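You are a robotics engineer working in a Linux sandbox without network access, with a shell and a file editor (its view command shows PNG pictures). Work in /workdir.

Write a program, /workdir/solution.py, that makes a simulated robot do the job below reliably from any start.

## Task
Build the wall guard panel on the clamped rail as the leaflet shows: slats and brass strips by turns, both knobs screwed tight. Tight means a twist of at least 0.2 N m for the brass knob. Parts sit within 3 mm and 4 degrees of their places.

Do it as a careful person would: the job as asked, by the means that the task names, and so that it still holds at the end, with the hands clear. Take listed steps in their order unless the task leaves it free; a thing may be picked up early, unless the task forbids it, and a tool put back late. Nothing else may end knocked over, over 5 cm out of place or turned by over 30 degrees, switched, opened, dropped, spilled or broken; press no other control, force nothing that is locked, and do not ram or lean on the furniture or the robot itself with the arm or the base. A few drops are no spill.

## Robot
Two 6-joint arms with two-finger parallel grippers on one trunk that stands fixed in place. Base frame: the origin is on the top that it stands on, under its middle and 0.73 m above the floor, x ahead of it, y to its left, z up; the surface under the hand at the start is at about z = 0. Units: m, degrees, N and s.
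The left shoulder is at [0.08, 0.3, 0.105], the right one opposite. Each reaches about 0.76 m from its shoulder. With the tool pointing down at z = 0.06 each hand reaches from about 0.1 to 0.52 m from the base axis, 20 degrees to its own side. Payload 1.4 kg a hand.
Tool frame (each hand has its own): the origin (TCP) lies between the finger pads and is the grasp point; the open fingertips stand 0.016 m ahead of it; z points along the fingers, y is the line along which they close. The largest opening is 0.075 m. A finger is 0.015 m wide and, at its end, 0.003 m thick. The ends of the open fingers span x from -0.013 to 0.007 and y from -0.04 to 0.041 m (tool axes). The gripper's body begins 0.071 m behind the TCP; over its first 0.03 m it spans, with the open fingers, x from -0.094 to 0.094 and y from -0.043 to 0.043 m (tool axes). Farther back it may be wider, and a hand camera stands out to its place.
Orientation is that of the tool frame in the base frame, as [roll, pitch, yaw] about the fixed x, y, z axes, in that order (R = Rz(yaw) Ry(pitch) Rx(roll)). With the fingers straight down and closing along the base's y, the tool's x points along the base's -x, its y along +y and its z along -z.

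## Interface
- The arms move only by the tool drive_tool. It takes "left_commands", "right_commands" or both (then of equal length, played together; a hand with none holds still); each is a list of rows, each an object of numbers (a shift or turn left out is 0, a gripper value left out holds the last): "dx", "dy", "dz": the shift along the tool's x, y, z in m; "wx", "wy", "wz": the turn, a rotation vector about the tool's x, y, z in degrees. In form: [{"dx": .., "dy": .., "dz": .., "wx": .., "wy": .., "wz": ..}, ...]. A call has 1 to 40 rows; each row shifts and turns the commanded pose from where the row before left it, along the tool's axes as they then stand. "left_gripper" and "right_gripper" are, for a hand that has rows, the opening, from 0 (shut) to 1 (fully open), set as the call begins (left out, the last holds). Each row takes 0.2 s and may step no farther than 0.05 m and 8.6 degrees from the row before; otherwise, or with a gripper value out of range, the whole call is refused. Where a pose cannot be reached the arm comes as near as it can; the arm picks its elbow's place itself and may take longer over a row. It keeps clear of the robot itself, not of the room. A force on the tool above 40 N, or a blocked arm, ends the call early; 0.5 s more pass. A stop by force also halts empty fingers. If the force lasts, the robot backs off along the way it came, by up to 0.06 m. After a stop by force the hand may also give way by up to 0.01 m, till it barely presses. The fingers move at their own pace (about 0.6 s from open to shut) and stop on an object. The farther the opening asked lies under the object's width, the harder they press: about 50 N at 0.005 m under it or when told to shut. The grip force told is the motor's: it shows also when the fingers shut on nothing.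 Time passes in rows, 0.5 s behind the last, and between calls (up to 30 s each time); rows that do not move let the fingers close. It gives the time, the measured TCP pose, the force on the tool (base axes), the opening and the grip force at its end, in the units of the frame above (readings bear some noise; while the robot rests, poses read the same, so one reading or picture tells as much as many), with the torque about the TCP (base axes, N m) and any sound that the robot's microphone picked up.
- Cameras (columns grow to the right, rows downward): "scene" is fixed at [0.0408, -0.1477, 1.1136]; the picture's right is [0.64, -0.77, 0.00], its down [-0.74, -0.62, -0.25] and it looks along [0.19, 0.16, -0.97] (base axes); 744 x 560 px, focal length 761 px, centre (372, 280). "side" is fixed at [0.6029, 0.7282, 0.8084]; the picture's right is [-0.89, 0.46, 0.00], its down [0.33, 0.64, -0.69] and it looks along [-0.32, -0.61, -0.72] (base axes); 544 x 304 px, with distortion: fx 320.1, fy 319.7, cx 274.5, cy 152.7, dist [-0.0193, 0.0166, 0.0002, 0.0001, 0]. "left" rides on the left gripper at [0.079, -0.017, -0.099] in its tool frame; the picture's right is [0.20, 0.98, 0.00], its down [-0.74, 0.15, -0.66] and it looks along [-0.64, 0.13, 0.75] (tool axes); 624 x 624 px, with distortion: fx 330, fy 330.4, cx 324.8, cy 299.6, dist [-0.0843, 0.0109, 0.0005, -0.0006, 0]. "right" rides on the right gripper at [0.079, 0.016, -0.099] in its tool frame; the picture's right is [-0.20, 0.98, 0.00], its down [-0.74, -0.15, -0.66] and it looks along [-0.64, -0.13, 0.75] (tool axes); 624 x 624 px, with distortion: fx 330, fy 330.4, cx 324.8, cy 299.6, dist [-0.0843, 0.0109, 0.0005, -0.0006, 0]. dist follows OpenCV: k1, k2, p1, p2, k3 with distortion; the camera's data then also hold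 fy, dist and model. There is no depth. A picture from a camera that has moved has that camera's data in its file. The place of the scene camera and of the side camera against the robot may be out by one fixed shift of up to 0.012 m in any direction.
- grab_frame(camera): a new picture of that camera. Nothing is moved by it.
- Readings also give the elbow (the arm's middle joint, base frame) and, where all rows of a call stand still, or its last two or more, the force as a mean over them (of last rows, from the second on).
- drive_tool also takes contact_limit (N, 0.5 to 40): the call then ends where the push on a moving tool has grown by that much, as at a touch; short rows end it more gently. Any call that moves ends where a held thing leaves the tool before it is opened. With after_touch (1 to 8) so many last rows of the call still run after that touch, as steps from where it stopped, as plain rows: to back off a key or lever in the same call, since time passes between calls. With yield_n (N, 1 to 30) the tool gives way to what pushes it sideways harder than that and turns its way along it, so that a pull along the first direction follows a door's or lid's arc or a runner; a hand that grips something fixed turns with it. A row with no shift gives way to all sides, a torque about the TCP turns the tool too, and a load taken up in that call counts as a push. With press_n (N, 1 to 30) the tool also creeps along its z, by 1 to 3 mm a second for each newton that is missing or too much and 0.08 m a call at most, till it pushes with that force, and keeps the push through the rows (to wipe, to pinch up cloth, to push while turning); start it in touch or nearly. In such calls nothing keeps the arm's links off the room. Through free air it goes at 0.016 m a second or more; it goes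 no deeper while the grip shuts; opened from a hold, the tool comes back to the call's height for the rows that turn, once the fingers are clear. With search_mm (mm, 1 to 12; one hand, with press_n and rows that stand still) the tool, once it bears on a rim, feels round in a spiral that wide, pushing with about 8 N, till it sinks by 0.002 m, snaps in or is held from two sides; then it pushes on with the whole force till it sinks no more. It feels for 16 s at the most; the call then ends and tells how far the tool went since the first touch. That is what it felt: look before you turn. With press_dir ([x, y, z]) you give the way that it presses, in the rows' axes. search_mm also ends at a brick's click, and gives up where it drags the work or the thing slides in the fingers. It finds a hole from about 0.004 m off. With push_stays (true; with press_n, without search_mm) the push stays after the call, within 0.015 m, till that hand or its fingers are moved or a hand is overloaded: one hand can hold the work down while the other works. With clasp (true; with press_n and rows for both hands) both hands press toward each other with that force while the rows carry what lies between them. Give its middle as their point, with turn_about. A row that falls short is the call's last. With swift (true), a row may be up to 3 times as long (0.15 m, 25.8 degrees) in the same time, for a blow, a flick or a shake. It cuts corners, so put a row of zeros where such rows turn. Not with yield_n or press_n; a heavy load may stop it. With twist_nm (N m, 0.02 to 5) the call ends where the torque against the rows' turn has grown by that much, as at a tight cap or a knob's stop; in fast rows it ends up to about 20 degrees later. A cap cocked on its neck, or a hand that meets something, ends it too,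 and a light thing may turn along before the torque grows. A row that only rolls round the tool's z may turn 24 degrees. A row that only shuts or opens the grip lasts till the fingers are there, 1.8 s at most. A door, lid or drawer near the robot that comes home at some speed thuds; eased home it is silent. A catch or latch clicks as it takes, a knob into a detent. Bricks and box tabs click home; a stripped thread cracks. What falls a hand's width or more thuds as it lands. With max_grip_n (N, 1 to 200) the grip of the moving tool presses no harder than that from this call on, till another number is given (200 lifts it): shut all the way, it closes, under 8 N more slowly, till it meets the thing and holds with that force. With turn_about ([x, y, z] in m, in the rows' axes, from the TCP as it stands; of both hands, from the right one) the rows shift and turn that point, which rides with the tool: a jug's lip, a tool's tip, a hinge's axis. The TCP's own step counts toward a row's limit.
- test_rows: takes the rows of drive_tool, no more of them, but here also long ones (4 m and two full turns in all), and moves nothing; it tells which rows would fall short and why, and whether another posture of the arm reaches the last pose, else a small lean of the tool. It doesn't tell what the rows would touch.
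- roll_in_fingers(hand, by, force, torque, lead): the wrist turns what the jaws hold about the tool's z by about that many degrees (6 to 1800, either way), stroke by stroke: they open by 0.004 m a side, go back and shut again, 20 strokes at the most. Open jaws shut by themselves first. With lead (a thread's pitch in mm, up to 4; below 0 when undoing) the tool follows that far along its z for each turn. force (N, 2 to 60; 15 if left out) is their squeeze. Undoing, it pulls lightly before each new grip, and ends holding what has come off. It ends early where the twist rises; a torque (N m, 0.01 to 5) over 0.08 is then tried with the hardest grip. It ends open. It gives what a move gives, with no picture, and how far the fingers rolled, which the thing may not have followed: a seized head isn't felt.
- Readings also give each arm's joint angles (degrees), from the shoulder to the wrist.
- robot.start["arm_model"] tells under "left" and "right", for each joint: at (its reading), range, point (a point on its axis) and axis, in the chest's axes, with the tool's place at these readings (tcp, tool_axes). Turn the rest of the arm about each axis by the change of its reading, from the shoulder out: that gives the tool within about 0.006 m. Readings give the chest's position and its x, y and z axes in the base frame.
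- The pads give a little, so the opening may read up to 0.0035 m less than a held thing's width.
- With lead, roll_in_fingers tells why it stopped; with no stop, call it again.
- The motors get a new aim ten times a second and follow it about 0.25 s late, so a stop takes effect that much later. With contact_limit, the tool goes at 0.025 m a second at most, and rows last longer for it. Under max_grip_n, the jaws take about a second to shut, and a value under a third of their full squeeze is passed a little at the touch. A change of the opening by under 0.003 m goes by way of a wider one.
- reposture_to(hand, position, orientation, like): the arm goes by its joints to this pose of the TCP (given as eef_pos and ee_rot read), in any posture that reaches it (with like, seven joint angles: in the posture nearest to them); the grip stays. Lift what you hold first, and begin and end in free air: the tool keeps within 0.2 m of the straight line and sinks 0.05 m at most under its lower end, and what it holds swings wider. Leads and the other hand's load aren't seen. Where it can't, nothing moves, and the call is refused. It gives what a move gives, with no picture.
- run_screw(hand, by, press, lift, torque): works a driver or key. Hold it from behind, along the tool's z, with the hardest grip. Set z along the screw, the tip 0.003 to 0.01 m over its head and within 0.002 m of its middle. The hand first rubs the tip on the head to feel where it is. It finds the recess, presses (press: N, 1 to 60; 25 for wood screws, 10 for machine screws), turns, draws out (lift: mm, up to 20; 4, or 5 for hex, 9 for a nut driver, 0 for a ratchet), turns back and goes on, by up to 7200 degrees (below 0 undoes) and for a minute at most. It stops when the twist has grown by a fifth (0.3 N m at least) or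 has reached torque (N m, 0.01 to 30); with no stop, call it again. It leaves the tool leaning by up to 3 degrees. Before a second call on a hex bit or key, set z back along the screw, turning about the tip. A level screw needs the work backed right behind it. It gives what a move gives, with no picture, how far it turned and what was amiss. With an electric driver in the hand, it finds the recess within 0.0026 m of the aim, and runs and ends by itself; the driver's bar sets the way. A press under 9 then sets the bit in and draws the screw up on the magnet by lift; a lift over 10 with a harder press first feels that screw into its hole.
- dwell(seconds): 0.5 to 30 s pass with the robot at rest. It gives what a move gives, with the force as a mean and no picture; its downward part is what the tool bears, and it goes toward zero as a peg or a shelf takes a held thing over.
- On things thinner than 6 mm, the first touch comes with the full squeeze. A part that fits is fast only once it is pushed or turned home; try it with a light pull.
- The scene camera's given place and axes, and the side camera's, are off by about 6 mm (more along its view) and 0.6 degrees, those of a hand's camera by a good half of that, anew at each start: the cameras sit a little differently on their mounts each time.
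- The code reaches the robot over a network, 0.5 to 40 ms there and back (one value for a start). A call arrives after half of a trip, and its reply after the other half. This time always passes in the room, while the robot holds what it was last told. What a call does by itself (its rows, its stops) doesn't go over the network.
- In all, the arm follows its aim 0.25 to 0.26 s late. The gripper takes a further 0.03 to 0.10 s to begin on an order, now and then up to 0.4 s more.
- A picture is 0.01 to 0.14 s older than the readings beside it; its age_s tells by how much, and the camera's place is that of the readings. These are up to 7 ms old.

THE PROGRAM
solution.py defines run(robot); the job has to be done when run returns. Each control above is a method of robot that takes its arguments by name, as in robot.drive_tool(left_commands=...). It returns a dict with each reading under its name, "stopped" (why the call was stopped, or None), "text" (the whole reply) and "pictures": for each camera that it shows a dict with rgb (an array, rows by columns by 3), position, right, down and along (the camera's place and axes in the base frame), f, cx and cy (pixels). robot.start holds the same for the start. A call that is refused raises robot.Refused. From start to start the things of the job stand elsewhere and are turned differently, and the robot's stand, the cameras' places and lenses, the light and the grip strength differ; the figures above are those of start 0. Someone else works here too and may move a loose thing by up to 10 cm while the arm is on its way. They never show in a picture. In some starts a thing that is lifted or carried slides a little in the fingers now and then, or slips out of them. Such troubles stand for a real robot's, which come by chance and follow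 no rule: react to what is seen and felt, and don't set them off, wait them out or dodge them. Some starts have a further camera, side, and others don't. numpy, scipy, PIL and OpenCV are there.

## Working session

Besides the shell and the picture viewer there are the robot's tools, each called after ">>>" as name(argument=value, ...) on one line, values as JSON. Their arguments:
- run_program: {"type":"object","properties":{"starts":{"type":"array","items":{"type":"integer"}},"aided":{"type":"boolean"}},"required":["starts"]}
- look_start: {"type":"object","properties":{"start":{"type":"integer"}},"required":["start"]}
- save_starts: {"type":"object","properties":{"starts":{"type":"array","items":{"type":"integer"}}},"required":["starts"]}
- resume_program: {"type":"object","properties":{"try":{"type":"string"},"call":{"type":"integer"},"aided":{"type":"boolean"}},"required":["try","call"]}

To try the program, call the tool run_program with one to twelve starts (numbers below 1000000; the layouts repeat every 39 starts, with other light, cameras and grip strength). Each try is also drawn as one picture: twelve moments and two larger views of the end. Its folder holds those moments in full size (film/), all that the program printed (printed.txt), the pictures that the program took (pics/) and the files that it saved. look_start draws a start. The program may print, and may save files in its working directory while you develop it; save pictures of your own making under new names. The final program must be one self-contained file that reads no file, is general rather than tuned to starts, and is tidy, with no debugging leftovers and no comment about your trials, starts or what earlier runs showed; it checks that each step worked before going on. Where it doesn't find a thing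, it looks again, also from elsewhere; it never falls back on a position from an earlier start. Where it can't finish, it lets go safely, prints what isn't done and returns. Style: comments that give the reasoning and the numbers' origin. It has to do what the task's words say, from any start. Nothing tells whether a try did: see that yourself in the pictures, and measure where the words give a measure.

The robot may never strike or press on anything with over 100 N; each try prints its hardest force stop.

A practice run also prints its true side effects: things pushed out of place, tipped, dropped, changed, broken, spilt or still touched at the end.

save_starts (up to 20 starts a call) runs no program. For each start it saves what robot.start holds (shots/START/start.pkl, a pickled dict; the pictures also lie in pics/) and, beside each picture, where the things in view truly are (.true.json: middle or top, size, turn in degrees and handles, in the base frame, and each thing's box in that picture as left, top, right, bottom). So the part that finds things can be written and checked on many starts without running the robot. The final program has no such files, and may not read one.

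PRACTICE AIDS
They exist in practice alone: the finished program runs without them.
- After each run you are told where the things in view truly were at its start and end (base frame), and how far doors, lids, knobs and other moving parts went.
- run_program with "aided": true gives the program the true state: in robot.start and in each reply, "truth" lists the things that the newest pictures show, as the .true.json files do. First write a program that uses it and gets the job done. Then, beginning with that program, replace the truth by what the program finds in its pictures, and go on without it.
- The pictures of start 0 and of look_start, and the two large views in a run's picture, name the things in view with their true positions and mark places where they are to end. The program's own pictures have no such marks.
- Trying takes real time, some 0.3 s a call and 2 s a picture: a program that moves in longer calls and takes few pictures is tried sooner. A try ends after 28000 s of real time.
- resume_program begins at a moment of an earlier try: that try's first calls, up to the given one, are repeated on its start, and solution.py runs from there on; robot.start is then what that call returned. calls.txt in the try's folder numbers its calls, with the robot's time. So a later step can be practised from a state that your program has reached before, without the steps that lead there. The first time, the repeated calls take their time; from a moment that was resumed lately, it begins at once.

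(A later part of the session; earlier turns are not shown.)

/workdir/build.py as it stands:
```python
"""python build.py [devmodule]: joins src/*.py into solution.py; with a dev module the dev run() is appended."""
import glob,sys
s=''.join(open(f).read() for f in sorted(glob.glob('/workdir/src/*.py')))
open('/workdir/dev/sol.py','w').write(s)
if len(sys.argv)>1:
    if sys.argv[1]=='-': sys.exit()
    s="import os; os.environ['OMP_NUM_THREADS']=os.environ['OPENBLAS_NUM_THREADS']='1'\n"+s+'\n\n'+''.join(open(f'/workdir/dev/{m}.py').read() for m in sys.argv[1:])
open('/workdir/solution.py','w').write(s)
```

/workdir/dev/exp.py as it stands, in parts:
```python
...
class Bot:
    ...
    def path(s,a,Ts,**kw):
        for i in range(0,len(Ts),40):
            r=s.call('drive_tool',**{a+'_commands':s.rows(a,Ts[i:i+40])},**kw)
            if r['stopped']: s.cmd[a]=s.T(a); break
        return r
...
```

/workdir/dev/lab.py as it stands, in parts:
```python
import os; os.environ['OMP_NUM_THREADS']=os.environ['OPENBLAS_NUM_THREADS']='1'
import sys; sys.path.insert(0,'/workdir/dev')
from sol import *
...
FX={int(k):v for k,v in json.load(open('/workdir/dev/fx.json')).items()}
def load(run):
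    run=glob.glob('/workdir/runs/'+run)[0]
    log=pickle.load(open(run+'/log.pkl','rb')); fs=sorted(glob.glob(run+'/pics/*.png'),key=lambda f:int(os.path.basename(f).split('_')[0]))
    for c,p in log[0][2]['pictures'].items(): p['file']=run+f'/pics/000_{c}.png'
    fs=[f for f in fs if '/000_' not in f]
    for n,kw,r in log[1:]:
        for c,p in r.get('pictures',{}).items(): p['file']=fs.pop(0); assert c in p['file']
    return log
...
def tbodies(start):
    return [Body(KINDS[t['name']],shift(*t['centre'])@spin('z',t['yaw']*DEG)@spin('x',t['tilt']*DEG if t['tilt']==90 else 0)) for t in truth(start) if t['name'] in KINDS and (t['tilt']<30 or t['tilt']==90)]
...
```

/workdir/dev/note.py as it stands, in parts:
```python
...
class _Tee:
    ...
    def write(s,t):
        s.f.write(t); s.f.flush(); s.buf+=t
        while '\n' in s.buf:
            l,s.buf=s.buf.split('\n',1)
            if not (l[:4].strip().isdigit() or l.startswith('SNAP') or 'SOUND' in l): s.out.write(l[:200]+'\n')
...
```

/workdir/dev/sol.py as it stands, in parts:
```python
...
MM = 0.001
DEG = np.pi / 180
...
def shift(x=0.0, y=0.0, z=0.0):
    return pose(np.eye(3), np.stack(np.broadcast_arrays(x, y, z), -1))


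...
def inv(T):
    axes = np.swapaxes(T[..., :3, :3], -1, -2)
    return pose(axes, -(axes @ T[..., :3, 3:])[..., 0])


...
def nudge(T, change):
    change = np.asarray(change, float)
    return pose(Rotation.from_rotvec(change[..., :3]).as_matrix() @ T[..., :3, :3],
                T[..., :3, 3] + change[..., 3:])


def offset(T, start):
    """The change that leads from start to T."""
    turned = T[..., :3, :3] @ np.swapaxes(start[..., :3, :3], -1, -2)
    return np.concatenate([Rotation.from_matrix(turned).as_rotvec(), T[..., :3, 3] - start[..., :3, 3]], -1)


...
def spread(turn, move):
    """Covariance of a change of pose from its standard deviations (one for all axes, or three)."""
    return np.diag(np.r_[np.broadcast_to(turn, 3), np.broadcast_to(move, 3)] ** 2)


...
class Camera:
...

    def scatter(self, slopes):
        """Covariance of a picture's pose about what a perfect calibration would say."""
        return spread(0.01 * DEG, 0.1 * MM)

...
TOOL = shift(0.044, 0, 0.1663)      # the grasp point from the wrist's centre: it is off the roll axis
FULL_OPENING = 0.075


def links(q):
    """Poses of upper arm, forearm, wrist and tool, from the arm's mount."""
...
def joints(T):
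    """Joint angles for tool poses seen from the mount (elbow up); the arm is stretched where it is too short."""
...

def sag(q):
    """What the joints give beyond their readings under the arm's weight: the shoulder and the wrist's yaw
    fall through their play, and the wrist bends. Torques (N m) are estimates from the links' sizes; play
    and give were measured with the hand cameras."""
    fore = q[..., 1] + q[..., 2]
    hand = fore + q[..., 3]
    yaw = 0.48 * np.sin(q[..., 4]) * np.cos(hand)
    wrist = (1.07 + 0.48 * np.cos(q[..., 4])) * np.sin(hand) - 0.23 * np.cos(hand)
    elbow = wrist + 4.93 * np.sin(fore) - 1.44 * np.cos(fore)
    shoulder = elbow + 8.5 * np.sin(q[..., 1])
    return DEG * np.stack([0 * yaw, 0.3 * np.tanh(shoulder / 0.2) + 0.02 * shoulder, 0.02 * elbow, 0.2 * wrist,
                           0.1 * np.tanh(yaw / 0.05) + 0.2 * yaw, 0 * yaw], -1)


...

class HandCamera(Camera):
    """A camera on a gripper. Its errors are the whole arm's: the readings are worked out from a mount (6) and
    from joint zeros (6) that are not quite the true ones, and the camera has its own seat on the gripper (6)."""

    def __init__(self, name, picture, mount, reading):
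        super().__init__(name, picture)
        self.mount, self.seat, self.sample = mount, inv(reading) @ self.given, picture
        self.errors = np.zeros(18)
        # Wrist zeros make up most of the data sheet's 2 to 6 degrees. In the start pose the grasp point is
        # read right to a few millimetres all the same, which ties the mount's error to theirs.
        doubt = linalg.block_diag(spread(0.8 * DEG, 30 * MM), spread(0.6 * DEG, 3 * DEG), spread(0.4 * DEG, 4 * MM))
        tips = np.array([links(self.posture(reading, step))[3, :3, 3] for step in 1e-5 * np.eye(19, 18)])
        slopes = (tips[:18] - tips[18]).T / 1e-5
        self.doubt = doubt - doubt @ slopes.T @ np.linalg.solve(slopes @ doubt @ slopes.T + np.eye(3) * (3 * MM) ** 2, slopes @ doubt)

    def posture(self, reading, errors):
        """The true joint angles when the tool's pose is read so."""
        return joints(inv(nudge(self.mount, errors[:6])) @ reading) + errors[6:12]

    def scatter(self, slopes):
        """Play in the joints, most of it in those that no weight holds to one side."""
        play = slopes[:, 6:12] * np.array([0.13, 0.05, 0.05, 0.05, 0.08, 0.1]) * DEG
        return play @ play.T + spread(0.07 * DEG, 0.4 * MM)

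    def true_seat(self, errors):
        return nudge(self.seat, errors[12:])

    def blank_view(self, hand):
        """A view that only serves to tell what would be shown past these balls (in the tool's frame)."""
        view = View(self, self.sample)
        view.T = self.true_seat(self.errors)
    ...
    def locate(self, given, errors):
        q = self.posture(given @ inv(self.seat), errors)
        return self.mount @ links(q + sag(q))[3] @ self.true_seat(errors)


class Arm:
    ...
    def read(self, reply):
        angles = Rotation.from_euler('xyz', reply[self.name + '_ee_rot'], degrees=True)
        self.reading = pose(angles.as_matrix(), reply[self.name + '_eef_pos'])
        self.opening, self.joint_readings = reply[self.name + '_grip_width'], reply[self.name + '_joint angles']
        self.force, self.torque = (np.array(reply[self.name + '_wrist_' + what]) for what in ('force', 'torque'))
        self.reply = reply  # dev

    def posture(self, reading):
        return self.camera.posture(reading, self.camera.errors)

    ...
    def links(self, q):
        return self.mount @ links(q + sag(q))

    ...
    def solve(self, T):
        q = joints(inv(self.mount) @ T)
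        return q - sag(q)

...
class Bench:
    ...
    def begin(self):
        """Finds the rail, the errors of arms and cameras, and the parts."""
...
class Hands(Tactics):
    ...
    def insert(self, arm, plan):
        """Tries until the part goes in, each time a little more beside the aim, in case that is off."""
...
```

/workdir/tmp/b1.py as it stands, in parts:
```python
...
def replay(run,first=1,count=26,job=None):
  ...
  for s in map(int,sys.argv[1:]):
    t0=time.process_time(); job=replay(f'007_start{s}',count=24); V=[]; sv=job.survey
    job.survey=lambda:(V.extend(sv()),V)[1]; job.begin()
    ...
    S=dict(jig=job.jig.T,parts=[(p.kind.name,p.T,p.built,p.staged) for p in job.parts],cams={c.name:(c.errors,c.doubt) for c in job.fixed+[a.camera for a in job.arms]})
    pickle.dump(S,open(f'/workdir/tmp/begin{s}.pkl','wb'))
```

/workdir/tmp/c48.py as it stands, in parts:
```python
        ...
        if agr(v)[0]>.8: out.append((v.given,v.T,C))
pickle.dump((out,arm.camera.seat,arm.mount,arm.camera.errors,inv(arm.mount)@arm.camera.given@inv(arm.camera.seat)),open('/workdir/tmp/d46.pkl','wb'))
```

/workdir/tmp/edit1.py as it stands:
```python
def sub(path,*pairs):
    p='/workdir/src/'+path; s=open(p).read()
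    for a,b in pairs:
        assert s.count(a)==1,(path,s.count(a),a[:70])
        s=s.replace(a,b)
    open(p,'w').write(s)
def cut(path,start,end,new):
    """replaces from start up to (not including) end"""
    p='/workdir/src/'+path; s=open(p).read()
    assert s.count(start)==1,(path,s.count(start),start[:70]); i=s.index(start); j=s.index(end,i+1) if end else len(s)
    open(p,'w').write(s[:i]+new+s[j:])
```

```bash
cd /workdir; cat > tmp/c49.py <<'E'
import sys; sys.path.insert(0,'/workdir/dev')
from lab import *
from scipy.optimize import least_squares
D,seat,mount,e0,start=pickle.load(open('/workdir/tmp/d46.pkl','rb'))
R=np.array([g for g,_,_ in D])@inv(seat); T=np.array([t for _,t,_ in D]); qb=joints(inv(mount)@R)
W=[np.linalg.cholesky(np.linalg.inv(C+spread(.1*DEG,.5*MM))).T for _,_,C in D]; W=np.array(W)
def jac(q):
    T0=links(q)[...,3,:,:]; return np.stack([offset(links(q+1e-6*e)[...,3,:,:],T0)/1e-6 for e in np.eye(6)],-1)
J=jac(qb)
def fin(q,e): return nudge(np.eye(4),e[18:24])@mount@links(q+sag(q))[:,3]@nudge(seat,e[12:18])
def A(e): return fin(joints(inv(nudge(mount,e[:6]))@R)+e[6:12],e)
def Bm(e):
    w=np.r_[[e[25]]*3,[1]*3]; Jw=J*w[:,None]
    d=np.linalg.solve(np.swapaxes(Jw,1,2)@Jw+e[24]**2*np.eye(6),(np.swapaxes(Jw,1,2)@(-w*e[:6]))[...,None])[...,0]
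    return fin(qb+e[6:12]+d,e)
def B2(e):   # Jacobian at the true joints
    q=qb+e[6:12]; w=np.r_[[e[25]]*3,[1]*3]
    for _ in range(12):
        Jw=jac(q)*w[:,None]; q=.5*q+.5*(qb+e[6:12]+np.linalg.solve(np.swapaxes(Jw,1,2)@Jw+e[24]**2*np.eye(6),(np.swapaxes(Jw,1,2)@(-w*e[:6]))[...,None])[...,0])
    return fin(q,e)
def B3(e):
    w=np.r_[[e[25]]*3,[1]*3]; Jw=jac(qb+e[6:12])*w[:,None]
    d=np.linalg.solve(np.swapaxes(Jw,1,2)@Jw+e[24]**2*np.eye(6),(np.swapaxes(Jw,1,2)@(-w*e[:6]))[...,None])[...,0]
    return fin(qb+e[6:12]+d,e)
sd=np.r_[[.8*DEG]*3,[.05]*3,[.6*DEG]*3,[8*DEG]*3,[.4*DEG]*3,[4*MM]*3,[.2*DEG]*3,[3*MM]*3,.1,1]
for name,M in (('A',A),('B',Bm),('B2',B2),('B3',B3)):
    x0=np.r_[e0,np.zeros(6),.01,.3]
    f=lambda e:np.r_[(W@offset(T,M(e))[...,None]).ravel(),(e-np.r_[np.zeros(24),0.01,.3])/sd]
    r=least_squares(f,x0,x_scale=sd,loss='soft_l1',f_scale=2); e=r.x; d=offset(T,M(e))/[DEG,DEG,DEG,MM,MM,MM]
    print(name,round(r.cost),'rms',np.sqrt((d**2).mean(0)),'med',np.median(abs(d),0)*1.48,'\n  ',np.r_[e[:3]/DEG,e[3:6]/MM,e[6:15]/DEG,e[15:18]/MM,e[18:21]/DEG,e[21:24]/MM].round(1),e[24:].round(4).tolist())
    if name==(sys.argv+['-'])[1]:
        for a,b in zip(d,qb): print(a.round(1),(b/DEG).round())
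E
python tmp/c49.py B
```

```text
A 1302 rms [0.87 0.93 0.46 3.1  2.39 3.15] med [0.42 0.35 0.35 1.57 1.95 1.68] 
   [ -1.3  -0.2  -0.3 -13.4   7.6  13.1   0.2  -0.1   0.3   9.9  -1.7  -2.   -0.3  -0.5   0.    5.5  -0.1  -2.3  -1.3  -0.3   0.1  26.7  -4.2  -0.7] [0.01, 0.3]
B 253 rms [0.21 0.43 0.17 0.8  0.97 0.79] med [0.12 0.16 0.2  0.77 1.14 0.73] 
   [  0.1   0.2  -0.1 -38.3   1.6   8.   -0.1   0.1   0.1  10.3  -2.3  -1.9  -0.3  -0.4   0.    5.6   0.2  -3.8  -0.2  -0.5   0.1   4.1  -4.5  -0.2] [0.0093, 1.2426]
[-0.2 -0.   0.1 -0.6  0.8  0.8] [ 45. -44.  99.  76.   8.  37.]
[-0.1 -0.4  0.  -1.6  1.  -0.7] [ 36. -50. 108.  73.  -6.  95.]
[ 0.3 -0.1 -0.1 -0.6 -1.5  0.4] [ -9. -34.  81.  75.   1. 107.]
[-0.3  0.1  0.  -1.7  1.3 -0.8] [ 39. -50. 108.  73.  -2.  98.]
[ 0.  -0.  -0.2  0.3 -1.1  0.3] [  6.  18.  73.  62. -49.  94.]
[ 0.2 -0.  -0.1 -0.6 -1.6 -0.4] [ 50. -11. 103.  88.  59. -87.]
[ 0.2 -0.2  0.1 -1.4 -2.3 -2. ] [ 36. -34. 111.  84.  59. -42.]
[-0.1  0.4 -0.1  1.5  1.1  1.2] [  8. -40.  89.  74.   9.   7.]
[ 0.  -0.2 -0.1 -0.6 -0.3 -0.5] [ 23. -13.  79.  70. -20.  24.]
[-0.1 -0.1  0.1 -0.1  1.2  0. ] [ -2. -10.  94.  54. -41.  65.]
[-0.2 -0.3  0.  -0.1  0.9  1.8] [-13.  17. 110.  68. -76.  96.]
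[ 0.1 -0.   0.   0.3  0.8 -0.5] [-17.   4. 107.  14. -72.  93.]
[-0.  -0.1 -0.2  0.8 -0.7 -0.3] [ -5. -27. 142.  31. -41.  96.]
[ 0.1 -0.2 -0.1 -0.3 -0.4 -0.8] [  7. -41. 153. -30. -35. 107.]
[ 0.1 -0.  -0.  -0.2 -1.   0.1] [ 53. -34. 142. -10.  17.  91.]
[-0.  -0.   0.1  0.8 -2.   0.8] [ 80.   0. 129.  -7.  74.  98.]
[-0.   0.   0.3 -1.5 -0.3 -0.5] [73. -9. 97. 39. 45. 85.]
[-0.   0.2  0.2 -0.2  0.5  0.2] [70. 22. 56. 66. 18. 55.]
[0.  0.1 0.2 0.2 0.9 0.7] [ 15.   4.  71.  73.  -1. 108.]
[ 0.   0.  -0.1 -0.1 -0.7 -0.3] [ 21.  31.  57.  56. -39.  91.]
[ 0.   0.2  0.2  0.3  1.  -0.8] [  4.  27.  60.  63. -55.  40.]
[-0.1 -0.3  0.3  1.6 -0.4 -0.6] [ -9.  13. 103.  70. -37. -28.]
[-0.1  0.  -0.3 -0.3  0.8  0.3] [ 16. -28. 108.  66. -44. -53.]
[ 0.1 -0.2 -0.3 -1.2 -0.1  0.5] [   4.  -43.  118.   71.  -25. -102.]
[ 0.2  0.3 -0.   0.6 -0.7 -1.7] [  29.  -65.  146.   37.    9. -102.]
[ 0.1 -0.1 -0.3 -0.9 -1.2  0.3] [   6.  -45.  150.    8.  -45. -108.]
[ 0.1  0.1 -0.1  0.4 -0.3  0.9] [ -11.  -12.  145.  -36.  -73. -100.]
[ 0.1  0.2  0.1  1.2 -0.5 -0.2] [-24. -20. 136.  26. -59. -65.]
[ 0.3 -0.2 -0.3 -0.2 -0.8 -1.9] [ 18. -32. 147.  -2. -21. -29.]
[ 0.1  0.   0.   0.1 -0.4 -0.1] [ 13. -34. 130.  17.  16. -60.]
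[-0.2  0.5  0.   0.6  0.9 -0.5] [ 45. -52. 125.  45.  15.  -5.]
[ 0.1  0.   0.1  1.  -0.5  0.2] [ 72. -35. 138.  35.  40.  32.]
[ 0.3  0.2 -0.3  0.6 -0.4 -0.2] [ 81.   3. 123.  73.  65.  18.]
[-0.   0.   0.1 -0.4  1.   0.1] [ 73.  15.  90.  57.  73. -40.]
[-0.2  0.1  0.2 -0.2  2.4  0.5] [ 52.  24.  59.  66.  40. -79.]
[-0.1  0.1  0.1 -0.2  0.6  1.3] [ 33.  -1.  82.  56.   6. -39.]
[ 0.   0.  -0.1 -0.5  0.  -0. ] [ 72. -21.  90.  74.  21.  -4.]
[-0.   0.1 -0.1 -1.6  0.9  0. ] [ 79. -34. 101.  67.  36. -52.]
[-0.1 -0.4  0.2 -0.4  0.1  0.7] [ 71. -36. 140.  34.  69. -48.]
[-0.1 -0.1  0.2 -0.3 -0.4  0.6] [ 66. -10. 147.   3.  63. -93.]
[-0.1  0.6  0.1  0.9  0.6  0.5] [ 33. -52. 128.  56.   5.  61.]
[-0.3 -0.4 -0.3  0.2  0.2 -0.9] [-33. -27. 134.  78. -54.  28.]
[-0.1 -0.2 -0.2 -0.5  0.1 -0.4] [ -4.  -7. 122.  37. -73.  11.]
[ 1.1  2.5 -0.3 -0.3 -0.   0.8] [-41. -49. 139.  51. -84.  21.]
B2 1551 rms [1.48 0.74 0.52 2.29 2.25 3.84] med [0.49 0.28 0.35 1.04 2.26 1.73] 
   [ -0.4   0.    0.   -5.3  -7.3  -0.2   0.3  -0.4   0.   10.1  -2.   -1.9  -0.3  -0.5  -0.    5.7   0.7  -3.   -0.2   0.3  -0.   33.9 -14.4  -8.6] [0.0149, -0.5516]
B3 1173 rms [1.01 0.64 0.35 1.92 2.07 3.62] med [0.35 0.41 0.38 1.78 1.7  1.97] 
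   [  0.   -1.1  -0.1 -29.6   7.8   9.1  -0.1  -0.3   0.    9.6  -2.5  -1.8  -0.3  -0.5  -0.    5.7   0.8  -3.9  -0.4  -0.5   0.1  11.4   1.4  -4.7] [0.017, 2.0398]
```

```bash
cd /workdir; cp -r src src_022; cp dev/sol.py dev/sol_old.py; cat > tmp/e30.py <<'E'
import sys; sys.path.insert(0,'/workdir/tmp')
from edit1 import *
sub('40_arm',
('''def sag(q):''','''def jacobian(q):
    """The tool's turn and shift for a turn of each joint (rows)."""
    upper, fore, wrist, tool = np.moveaxis(links(q)[..., :3, :], -3, 0)
    centre = tool @ inv(TOOL)[:, 3]
    axes = np.stack([0 * centre + [0, 0, 1], upper[..., 1], upper[..., 1], upper[..., 1], wrist[..., 0], tool[..., 2]], -2)
    points = np.stack([0 * centre, upper[..., 3], fore[..., 3], wrist[..., 3], centre, centre], -2)
    return np.concatenate([axes, np.cross(axes, tool[..., None, :, 3] - points)], -1)


def sag(q):'''))
cut('40_arm','class HandCamera(Camera):','    def scatter(self, slopes):\n        """Play','''class HandCamera(Camera):
    """A camera on a gripper. Its errors are the whole arm's: the joints' zeros (6) are not the true ones, the robot
    makes up for that with a fixed shift of the tool (3), and the camera has its own seat on the gripper (6)."""

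    def __init__(self, name, picture, mount, reading):
        super().__init__(name, picture)
        self.mount, self.seat, self.sample = mount, inv(reading) @ self.given, picture
        self.errors = np.zeros(15)
        # Wrist zeros make up most of the data sheet's 2 to 6 degrees. In the start pose the grasp point is
        # read right to a few millimetres all the same, which ties the shift to them.
        doubt = linalg.block_diag(spread(ZERO1 * DEG, 3.5 * DEG), (30 * MM) ** 2 * np.eye(3), spread(0.4 * DEG, 4 * MM))
        slopes = np.c_[jacobian(joints(inv(mount) @ reading))[:, 3:].T, np.eye(3, 9)]
        self.doubt = doubt - doubt @ slopes.T @ np.linalg.solve(slopes @ doubt @ slopes.T + np.eye(3) * (3 * MM) ** 2, slopes @ doubt)

    @staticmethod
    def posture(angles, errors):
        """The true joint angles when they are read so. Hand camera pictures from all over the bench fit best
        if the shift is made in a single linear step, with a damping of 0.01."""
        slopes = jacobian(angles)
        normal = slopes @ np.swapaxes(slopes, -1, -2) + 0.01 ** 2 * np.eye(6)
        return angles + errors[:6] + np.linalg.solve(normal, slopes[..., 3:] @ errors[6:9, None])[..., 0]

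''')
sub('40_arm',('slopes[:, 6:12] * np.array','slopes[:, :6] * np.array'),('nudge(self.seat, errors[12:])','nudge(self.seat, errors[9:])'),
('q = self.posture(given @ inv(self.seat), errors)','q = self.posture(joints(inv(self.mount) @ given @ inv(self.seat)), errors)'),
('FULL_OPENING = 0.075','FULL_OPENING = 0.075\nZERO1 = 0.6'),
('return self.camera.posture(reading, self.camera.errors)','return self.camera.posture(joints(inv(self.mount) @ reading), self.camera.errors)'))
E
cat tmp/edit1.py; python tmp/e30.py; python build.py -; cat > tmp/b2.py <<'E'
"""offline begin() on recorded surveys: residuals and the parameters"""
import sys; sys.path.insert(0,'/workdir/dev'); sys.path.insert(0,'/workdir/tmp')
if sys.argv[1]=='old':
    import sol_old; sys.modules['sol']=sol_old
from b1 import *
sol.note=lambda *a:None
if sys.argv[1][0]=='z': sol.ZERO1=float(sys.argv[1][1:])
for s in map(int,sys.argv[2:]):
    job=replay(f'007_start{s}',count=24); V=[]; sv=job.survey
    job.survey=lambda:(V.extend(sv()),V)[1]; job.begin()
    res=np.array([offset(v.T,v.expected) for v in V if v.camera.name in('left','right')])/[DEG,DEG,DEG,MM,MM,MM]; G=shift(*FX[s])@inv(job.jig.T); B=tbodies(s); err=[]
    for p in job.parts:
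        d=[(G@p.T)[:3,3]-b.T[:3,3] for b in B if b.kind is p.kind]
        if d and min(map(norm,d))<.01: err.append(min(d,key=norm))
    pickle.dump(dict(n=len(job.parts),gauge=offset(job.jig.T,shift(*FX[s])),res=res,err=np.array(err),e=[a.camera.errors for a in job.arms],
       V=[(v.camera.name,v.given,v.T) for v in V],jig=job.jig.T,seats=[a.camera.seat for a in job.arms]),open(f'/workdir/tmp/b2_{sys.argv[1]}_{s}.pkl','wb'))
    if sys.argv[1]!='old':
        S=dict(jig=job.jig.T,parts=[(p.kind.name,p.T,p.built,p.staged) for p in job.parts],cams={c.name:(c.errors,c.doubt) for c in job.fixed+[a.camera for a in job.arms]})
        pickle.dump(S,open(f'/workdir/tmp/begin{s}.pkl','wb'))
E
nproc; ls -d runs/007* | wc -l; ls -d runs/007* | sed 's/.*start//' | tr '\n' ' '
```

```text
def sub(path,*pairs):
    p='/workdir/src/'+path; s=open(p).read()
    for a,b in pairs:
        assert s.count(a)==1,(path,s.count(a),a[:70])
        s=s.replace(a,b)
    open(p,'w').write(s)
def cut(path,start,end,new):
    """replaces from start up to (not including) end"""
    p='/workdir/src/'+path; s=open(p).read()
    assert s.count(start)==1,(path,s.count(start),start[:70]); i=s.index(start); j=s.index(end,i+1) if end else len(s)
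    open(p,'w').write(s[:i]+new+s[j:])
2
12
17 19 20 21 24 25 3 33 36 38 4 7 Traceback (most recent call last):
  File "/workdir/tmp/e30.py", line 3, in <module>
    sub('40_arm',
    ~~~^^^^^^^^^^
    ('''def sag(q):''','''def jacobian(q):
    ^^^^^^^^^^^^^^^^^^^^^^^^^^^^^^^^^^^^^^
    ...<7 lines>...
    
    
    def sag(q):'''))
    ^^^^^^^^^^^^^^^^
  File "/workdir/tmp/edit1.py", line 2, in sub
    p='/workdir/src/'+path; s=open(p).read()
                              ~~~~^^^
FileNotFoundError: [Errno 2] No such file or directory: '/workdir/src/40_arm'
```

```bash
cd /workdir; sed -i "s#p='/workdir/src/'+path;#p='/workdir/src/'+path+'.py'*(not path.endswith('.py'));#" tmp/edit1.py; python tmp/e30.py; python build.py -; ls runs | tr '\n' ' '
python - <<'E'
s=open('/workdir/tmp/b2.py').read()
s=s.replace("job=replay(f'007_start{s}',count=24)","job=replay(f'007_start{s}',count=24) if os.path.exists(f'/workdir/runs/007_start{s}') else replay(sorted(os.path.basename(d) for d in glob.glob(f'/workdir/runs/0[12]*_start{s}') if os.path.exists(d+'/log.pkl') and not os.path.basename(d)[:3] in ('021','023','024'))[-1],count=26)")
open('/workdir/tmp/b2.py','w').write(s)
E
S="17 19 20 21 24 25 3 33 36 38 4 7 1 5 14 27 46 48 56 63"; sed -i 's/^FX=.*/FX={int(k)+39*j:v for k,v in json.load(open("\/workdir\/dev\/fx.json")).items() for j in range(9)}/' dev/lab.py
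(timeout 570 python tmp/b2.py old $S > /tmp/o1 2>&1 &); time timeout 570 python tmp/b2.py new $S; cat /tmp/o1; ls tmp/b2_* | wc -l
```

```text
003_start0 004_start25 004_start36 005_start36 006_start4 007_start17 007_start19 007_start20 007_start21 007_start24 007_start25 007_start3 007_start33 007_start36 007_start38 007_start4 007_start7 008_start19 008_start38 009_start19 010_start19 011_start19 011_start4 012_start19 012_start24 012_start36 013_start36 014_start19 015_start19 016_start19 017_start19 018_start19 019_start17 019_start24 019_start36 019_start38 019_start4 019_start58 019_start7 020_start0 020_start1 020_start14 020_start21 020_start27 020_start5 021_start5 022_start46 022_start48 022_start56 022_start63 023_start46 024_start46 17
real	9m30.011s
user	7m57.820s
sys	0m5.043s
```

```bash
cd /workdir; mkdir -p /tmp/w1 && cp dev/sol.py /tmp/w1/; (python tmp/b2.py new 46 56 48 63 38 > /tmp/o2 2>&1 &) ; cat > tmp/b3.py <<'E'
import pickle,glob,sys,numpy as np
np.set_printoptions(precision=1,suppress=True,linewidth=220); D=np.pi/180
for f in sorted(glob.glob('/workdir/tmp/b2_*'),key=lambda f:(int(f.split('_')[-1][:-4]),f)):
    d=pickle.load(open(f,'rb')); r=d['res']
    print(f.split('b2_')[1][:-4].ljust(7),d['n'],'g',d['gauge'][2:5]/[D,1e-3,1e-3],'res',np.sqrt((r**2).mean(0))*[10,10,10,1,1,1],'parts',np.abs(d['err']).max(0)*1e3,*[np.r_[e[:6]/D,e[6:9]*1e3] for e in d['e'] if len(e)==15])
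E
python tmp/b3.py
```

```text
new_3   15 g [ 0.  -2.6  1.6] res [1.4 0.5 1.3 0.4 0.7 0.7] parts [1.2 1.5 1.9] [ 0.1 -0.3  0.1  2.7  0.7 -0.3  6.7  2.6 -0.9] [ 0.7 -0.6 -0.1  1.4  2.1  1.6  3.4  2.7 -0.7]
old_3   15 g [-0.  -0.1  0.6] res [0.3 0.4 1.1 0.4 0.4 0.2] parts [1.1 1.2 1.7]
new_17  15 g [0.  1.5 0.6] res [1.4 0.6 1.4 0.4 0.8 0.8] parts [0.8 2.2 2.8] [-0.5 -0.2  0.2 -1.  -1.9 -0.1 -2.8 -1.8  3.7] [ 0.5 -0.3  0.2 -2.6  1.6  0.5 -9.3  2.1  3.6]
old_17  15 g [-0.1  1.1  0.2] res [0.4 0.4 1.1 0.2 0.4 0.2] parts [0.8 1.8 1.5]
new_19  15 g [-0.2 -3.  -1.7] res [1.5 0.7 1.4 0.4 0.8 0.7] parts [0.7 1.  2.3] [-0.8 -0.4  0.1 -1.1 -2.1  2.5 -6.5 -4.4  1.3] [-0.3 -0.4  0.5  2.8 -0.3 -0.8 10.7  1.2 -0.7]
old_19  15 g [-0.1 -1.3 -1.3] res [0.5 0.5 1.1 0.3 0.4 0.2] parts [0.7 1.  1.3]
new_20  15 g [ 0.1  1.3 -1.7] res [0.8 0.5 1.3 0.4 0.6 0.4] parts [0.6 2.1 1.9] [ 0.2 -0.6  0.3  0.2  0.2 -0.4  2.8 -1.3  1.4] [-0.  -0.5  0.5 -1.8 -1.2 -0.4 -5.5 -4.3  2.5]
old_20  15 g [ 0.1  2.  -0.7] res [0.3 0.4 1.1 0.4 0.4 0.1] parts [0.6 1.9 1.5]
new_21  14 g [ 0.1  2.2 -1.5] res [0.7 0.4 1.2 0.3 0.5 0.4] parts [0.8 2.3 1.4] [ -0.8  -0.3   0.   -3.6  -2.7  -0.4 -12.5  -3.1   5.3] [-0.4 -0.5  0.2 -0.5 -1.9  3.1  0.6 -6.   0.8]
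old_21  14 g [ 0.1  2.  -1.6] res [0.4 0.5 1.3 0.4 0.4 0.2] parts [0.7 1.9 1.4]
new_24  15 g [-0.1 -1.6 -0.4] res [1.1 0.5 1.2 0.4 0.7 0.5] parts [0.8 1.8 2.2] [-0.8 -0.4  0.   0.5 -2.2 -2.9  0.9 -0.4  0.6] [ 0.7 -0.4  0.2  2.1  1.7 -1.1  7.1  1.7 -1.5]
old_24  15 g [-0.1 -0.1 -0.3] res [0.3 0.4 1.1 0.4 0.5 0.2] parts [0.8 1.4 1. ]
new_25  15 g [-0.  -2.4  1.8] res [0.9 0.6 1.3 0.3 0.6 0.5] parts [0.8 1.7 1.7] [-0.2 -0.4  0.5  0.8 -0.1 -2.4  2.4  2.7  1.8] [ 0.8 -0.5  0.4  0.8  2.4 -2.5  2.8  6.1  1.1]
old_25  15 g [-0.1 -0.8  1.6] res [0.3 0.5 1.1 0.3 0.4 0.1] parts [0.9 1.7 1.8]
new_33  15 g [-0.3 -2.4  0.2] res [1.5 0.7 1.2 0.3 0.7 0.6] parts [0.5 1.8 1.4] [-0.3 -0.5 -0.2  0.4  0.3 -2.2 -0.3  4.2 -0.8] [ 0.3 -0.4  0.1  3.2  1.9  0.3  9.8  4.5 -1.7]
old_33  15 g [-0.4 -0.6  0.5] res [0.4 0.5 0.8 0.3 0.3 0.2] parts [0.4 1.5 1. ]
new_36  15 g [ 0.1 -1.8  1.3] res [1.1 0.6 1.3 0.4 0.7 0.6] parts [0.8 1.3 1.5] [ 0.4 -0.4  0.4  1.3  1.5 -2.2  4.2  3.6  1. ] [  0.8  -0.3  -0.1  -2.2   2.6  -0.1 -11.9   3.6   1.7]
```

```bash
cd /workdir; pkill -f b2.py; cat > tmp/e31.py <<'E'
import sys; sys.path.insert(0,'/workdir/tmp')
from edit1 import *
cut('40_arm','def jacobian(q):','def sag(q):','''def jacobian(q):
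    """For each joint (rows): its axis, and how fast a turn about it moves the tool. Also the tool's position."""
    upper, fore, wrist, tool = np.moveaxis(links(q)[..., :3, :], -3, 0)
    centre, tip = tool @ inv(TOOL)[:, 3], tool[..., 3]
    axes = np.stack([0 * tip + [0, 0, 1], upper[..., 1], upper[..., 1], upper[..., 1], wrist[..., 0], tool[..., 2]], -2)
    points = np.stack([0 * tip, upper[..., 3], fore[..., 3], wrist[..., 3], centre, centre], -2)
    return np.concatenate([axes, np.cross(axes, tip[..., None, :] - points)], -1), tip


''')
cut('40_arm','class HandCamera(Camera):','    def scatter(self, slopes):\n        """Play','''class HandCamera(Camera):
    """A camera on a gripper. Its errors are the whole arm's: the joints' zeros (6) are not the true ones, the arm
    acts as if its mount were turned and shifted (6), and the camera has its own seat on the gripper (6)."""

    def __init__(self, name, picture, mount, reading):
        super().__init__(name, picture)
        self.mount, self.seat, self.sample = mount, inv(reading) @ self.given, picture
        self.errors = np.zeros(18)
        # Wrist zeros make up most of the data sheet's 2 to 6 degrees. In the start pose the grasp point is
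        # read right to a few millimetres all the same, which ties the mount's shift to them.
        doubt = linalg.block_diag(spread(0.6 * DEG, 3.5 * DEG), spread(0.8 * DEG, 30 * MM), spread(0.4 * DEG, 4 * MM))
        tips = links(np.array([self.posture(joints(inv(mount) @ reading), step) for step in 1e-5 * np.eye(19, 18)]))[:, 3, :3, 3]
        slopes = (tips[:18] - tips[18]).T / 1e-5
        self.doubt = doubt - doubt @ slopes.T @ np.linalg.solve(slopes @ doubt @ slopes.T + np.eye(3) * (3 * MM) ** 2, slopes @ doubt)

    @staticmethod
    def posture(angles, errors):
        """The true joint angles when they are read so. Pictures from all over the bench fit best if the joints
        take up the mount's error in a single linear step, with a damping of 0.01."""
        slopes, tip = jacobian(angles)
        push = slopes[..., :3] @ errors[6:9, None] + slopes[..., 3:] @ (np.cross(errors[6:9], tip) + errors[9:12])[..., None]
        return angles + errors[:6] + np.linalg.solve(slopes @ np.swapaxes(slopes, -1, -2) + 0.01 ** 2 * np.eye(6), push)[..., 0]

''')
sub('40_arm',('nudge(self.seat, errors[9:])','nudge(self.seat, errors[12:])'),('\nZERO1 = 0.6',''))
E
python tmp/e31.py; python build.py -; rm tmp/b2_new*; sed -i 's/for e in d\[.e.\] if len(e)==15/for e in d["e"] if "new" in f/; s/np.r_\[e\[:6\]\/D,e\[6:9\]\*1e3\]/np.r_[e[:9]\/D,e[9:12]*1e3]/' tmp/b3.py
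(timeout 400 python tmp/b2.py new 46 56 63 21 > /tmp/o2 2>&1 &) ; timeout 400 python tmp/b2.py new 17 19 33 48; sleep 10; cat /tmp/o2; python tmp/b3.py | grep -E "_(17|19|33|48|46|56|63|21) "
```

```text
new_17  15 g [-0.1  1.2  0.1] res [0.4 0.4 1.  0.2 0.4 0.2] parts [0.8 1.9 1.5] [-0.2  0.5 -0.2 -0.6 -1.4 -0.1  0.1 -1.1 -0.3 -1.4 -0.3  0.7] [ 0.1  0.5 -0.1 -2.3  1.1  0.6 -0.1 -1.1  0.2 -9.4  0.7  0.9]
old_17  15 g [-0.1  1.1  0.2] res [0.4 0.4 1.1 0.2 0.4 0.2] parts [0.8 1.8 1.5]
new_19  15 g [-0.2 -1.6 -1.2] res [0.4 0.4 1.1 0.3 0.4 0.1] parts [0.7 1.  1.2] [-0.2  0.4 -0.3 -0.7 -1.8  2.4 -0.1 -1.1 -0.4 -4.  -3.1 -1.1] [-0.2  0.2 -0.1  3.4 -0.8 -0.7 -0.2 -0.9 -0.3 13.4  0.5 -3.3]
old_19  15 g [-0.1 -1.3 -1.3] res [0.5 0.5 1.1 0.3 0.4 0.2] parts [0.7 1.  1.3]
old_21  14 g [ 0.1  2.  -1.6] res [0.4 0.5 1.3 0.4 0.4 0.2] parts [0.7 1.9 1.4]
new_33  15 g [-0.3 -0.5  0.9] res [0.4 0.5 0.9 0.3 0.3 0.2] parts [0.4 1.5 0.9] [-0.1 -0.2 -0.6  0.7  0.7 -2.2  0.3 -0.5 -0.1  2.8  5.9 -2.7] [ 0.1  0.4 -0.3  3.6  1.6  0.4  0.1 -1.   0.1 12.7  4.3 -4.6]
old_33  15 g [-0.4 -0.6  0.5] res [0.4 0.5 0.8 0.3 0.3 0.2] parts [0.4 1.5 1. ]
new_46  15 g [-0.1 -2.5  1.7] res [0.6 1.1 1.2 0.3 0.4 0.2] parts [0.6 1.6 2. ] [-0.1  0.1 -0.1  1.7 -0.5  2.5 -0.  -0.6 -0.1  4.2  0.9 -0.7] [-0.1 -0.1 -0.3 10.6 -2.3 -1.9 -0.3 -0.5 -0.2 40.7 -2.9 -7.9]
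new_48  15 g [0.1 0.1 0.1] res [0.4 0.8 1.  0.3 0.4 0.3] parts [0.8 2.  2.1] [ 0.1  0.3 -0.1  2.   0.7 -0.2 -0.1 -1.   0.3  8.   0.  -2.6] [-0.1 -0.1 -0.  -1.8 -1.5 -1.6 -0.2 -0.4 -0.2 -6.1 -1.6  1. ]
new_56  15 g [-0.   0.9 -0.5] res [0.4 0.6 0.9 0.3 0.3 0.3] parts [0.8 1.8 1.9] [-0.2  0.5 -0.1 -0.6 -1.5 -0.3 -0.  -1.  -0.3 -2.  -1.8  0.2] [ 0.1  0.5 -0.1 -2.3  1.1  0.9 -0.1 -1.1  0.1 -9.1  1.4  1.3]
new_63  14 g [-0.1  0.2 -0.7] res [0.3 0.5 0.9 0.3 0.4 0.2] parts [0.9 1.5 1.5] [-0.2  0.4 -0.6  1.1 -1.8 -2.9 -0.  -1.  -0.3  3.3 -0.  -2.2] [ 0.3 -0.3 -0.1  2.4  1.4 -0.8 -0.1 -0.6  0.4 10.5 -1.6 -3. ]
```

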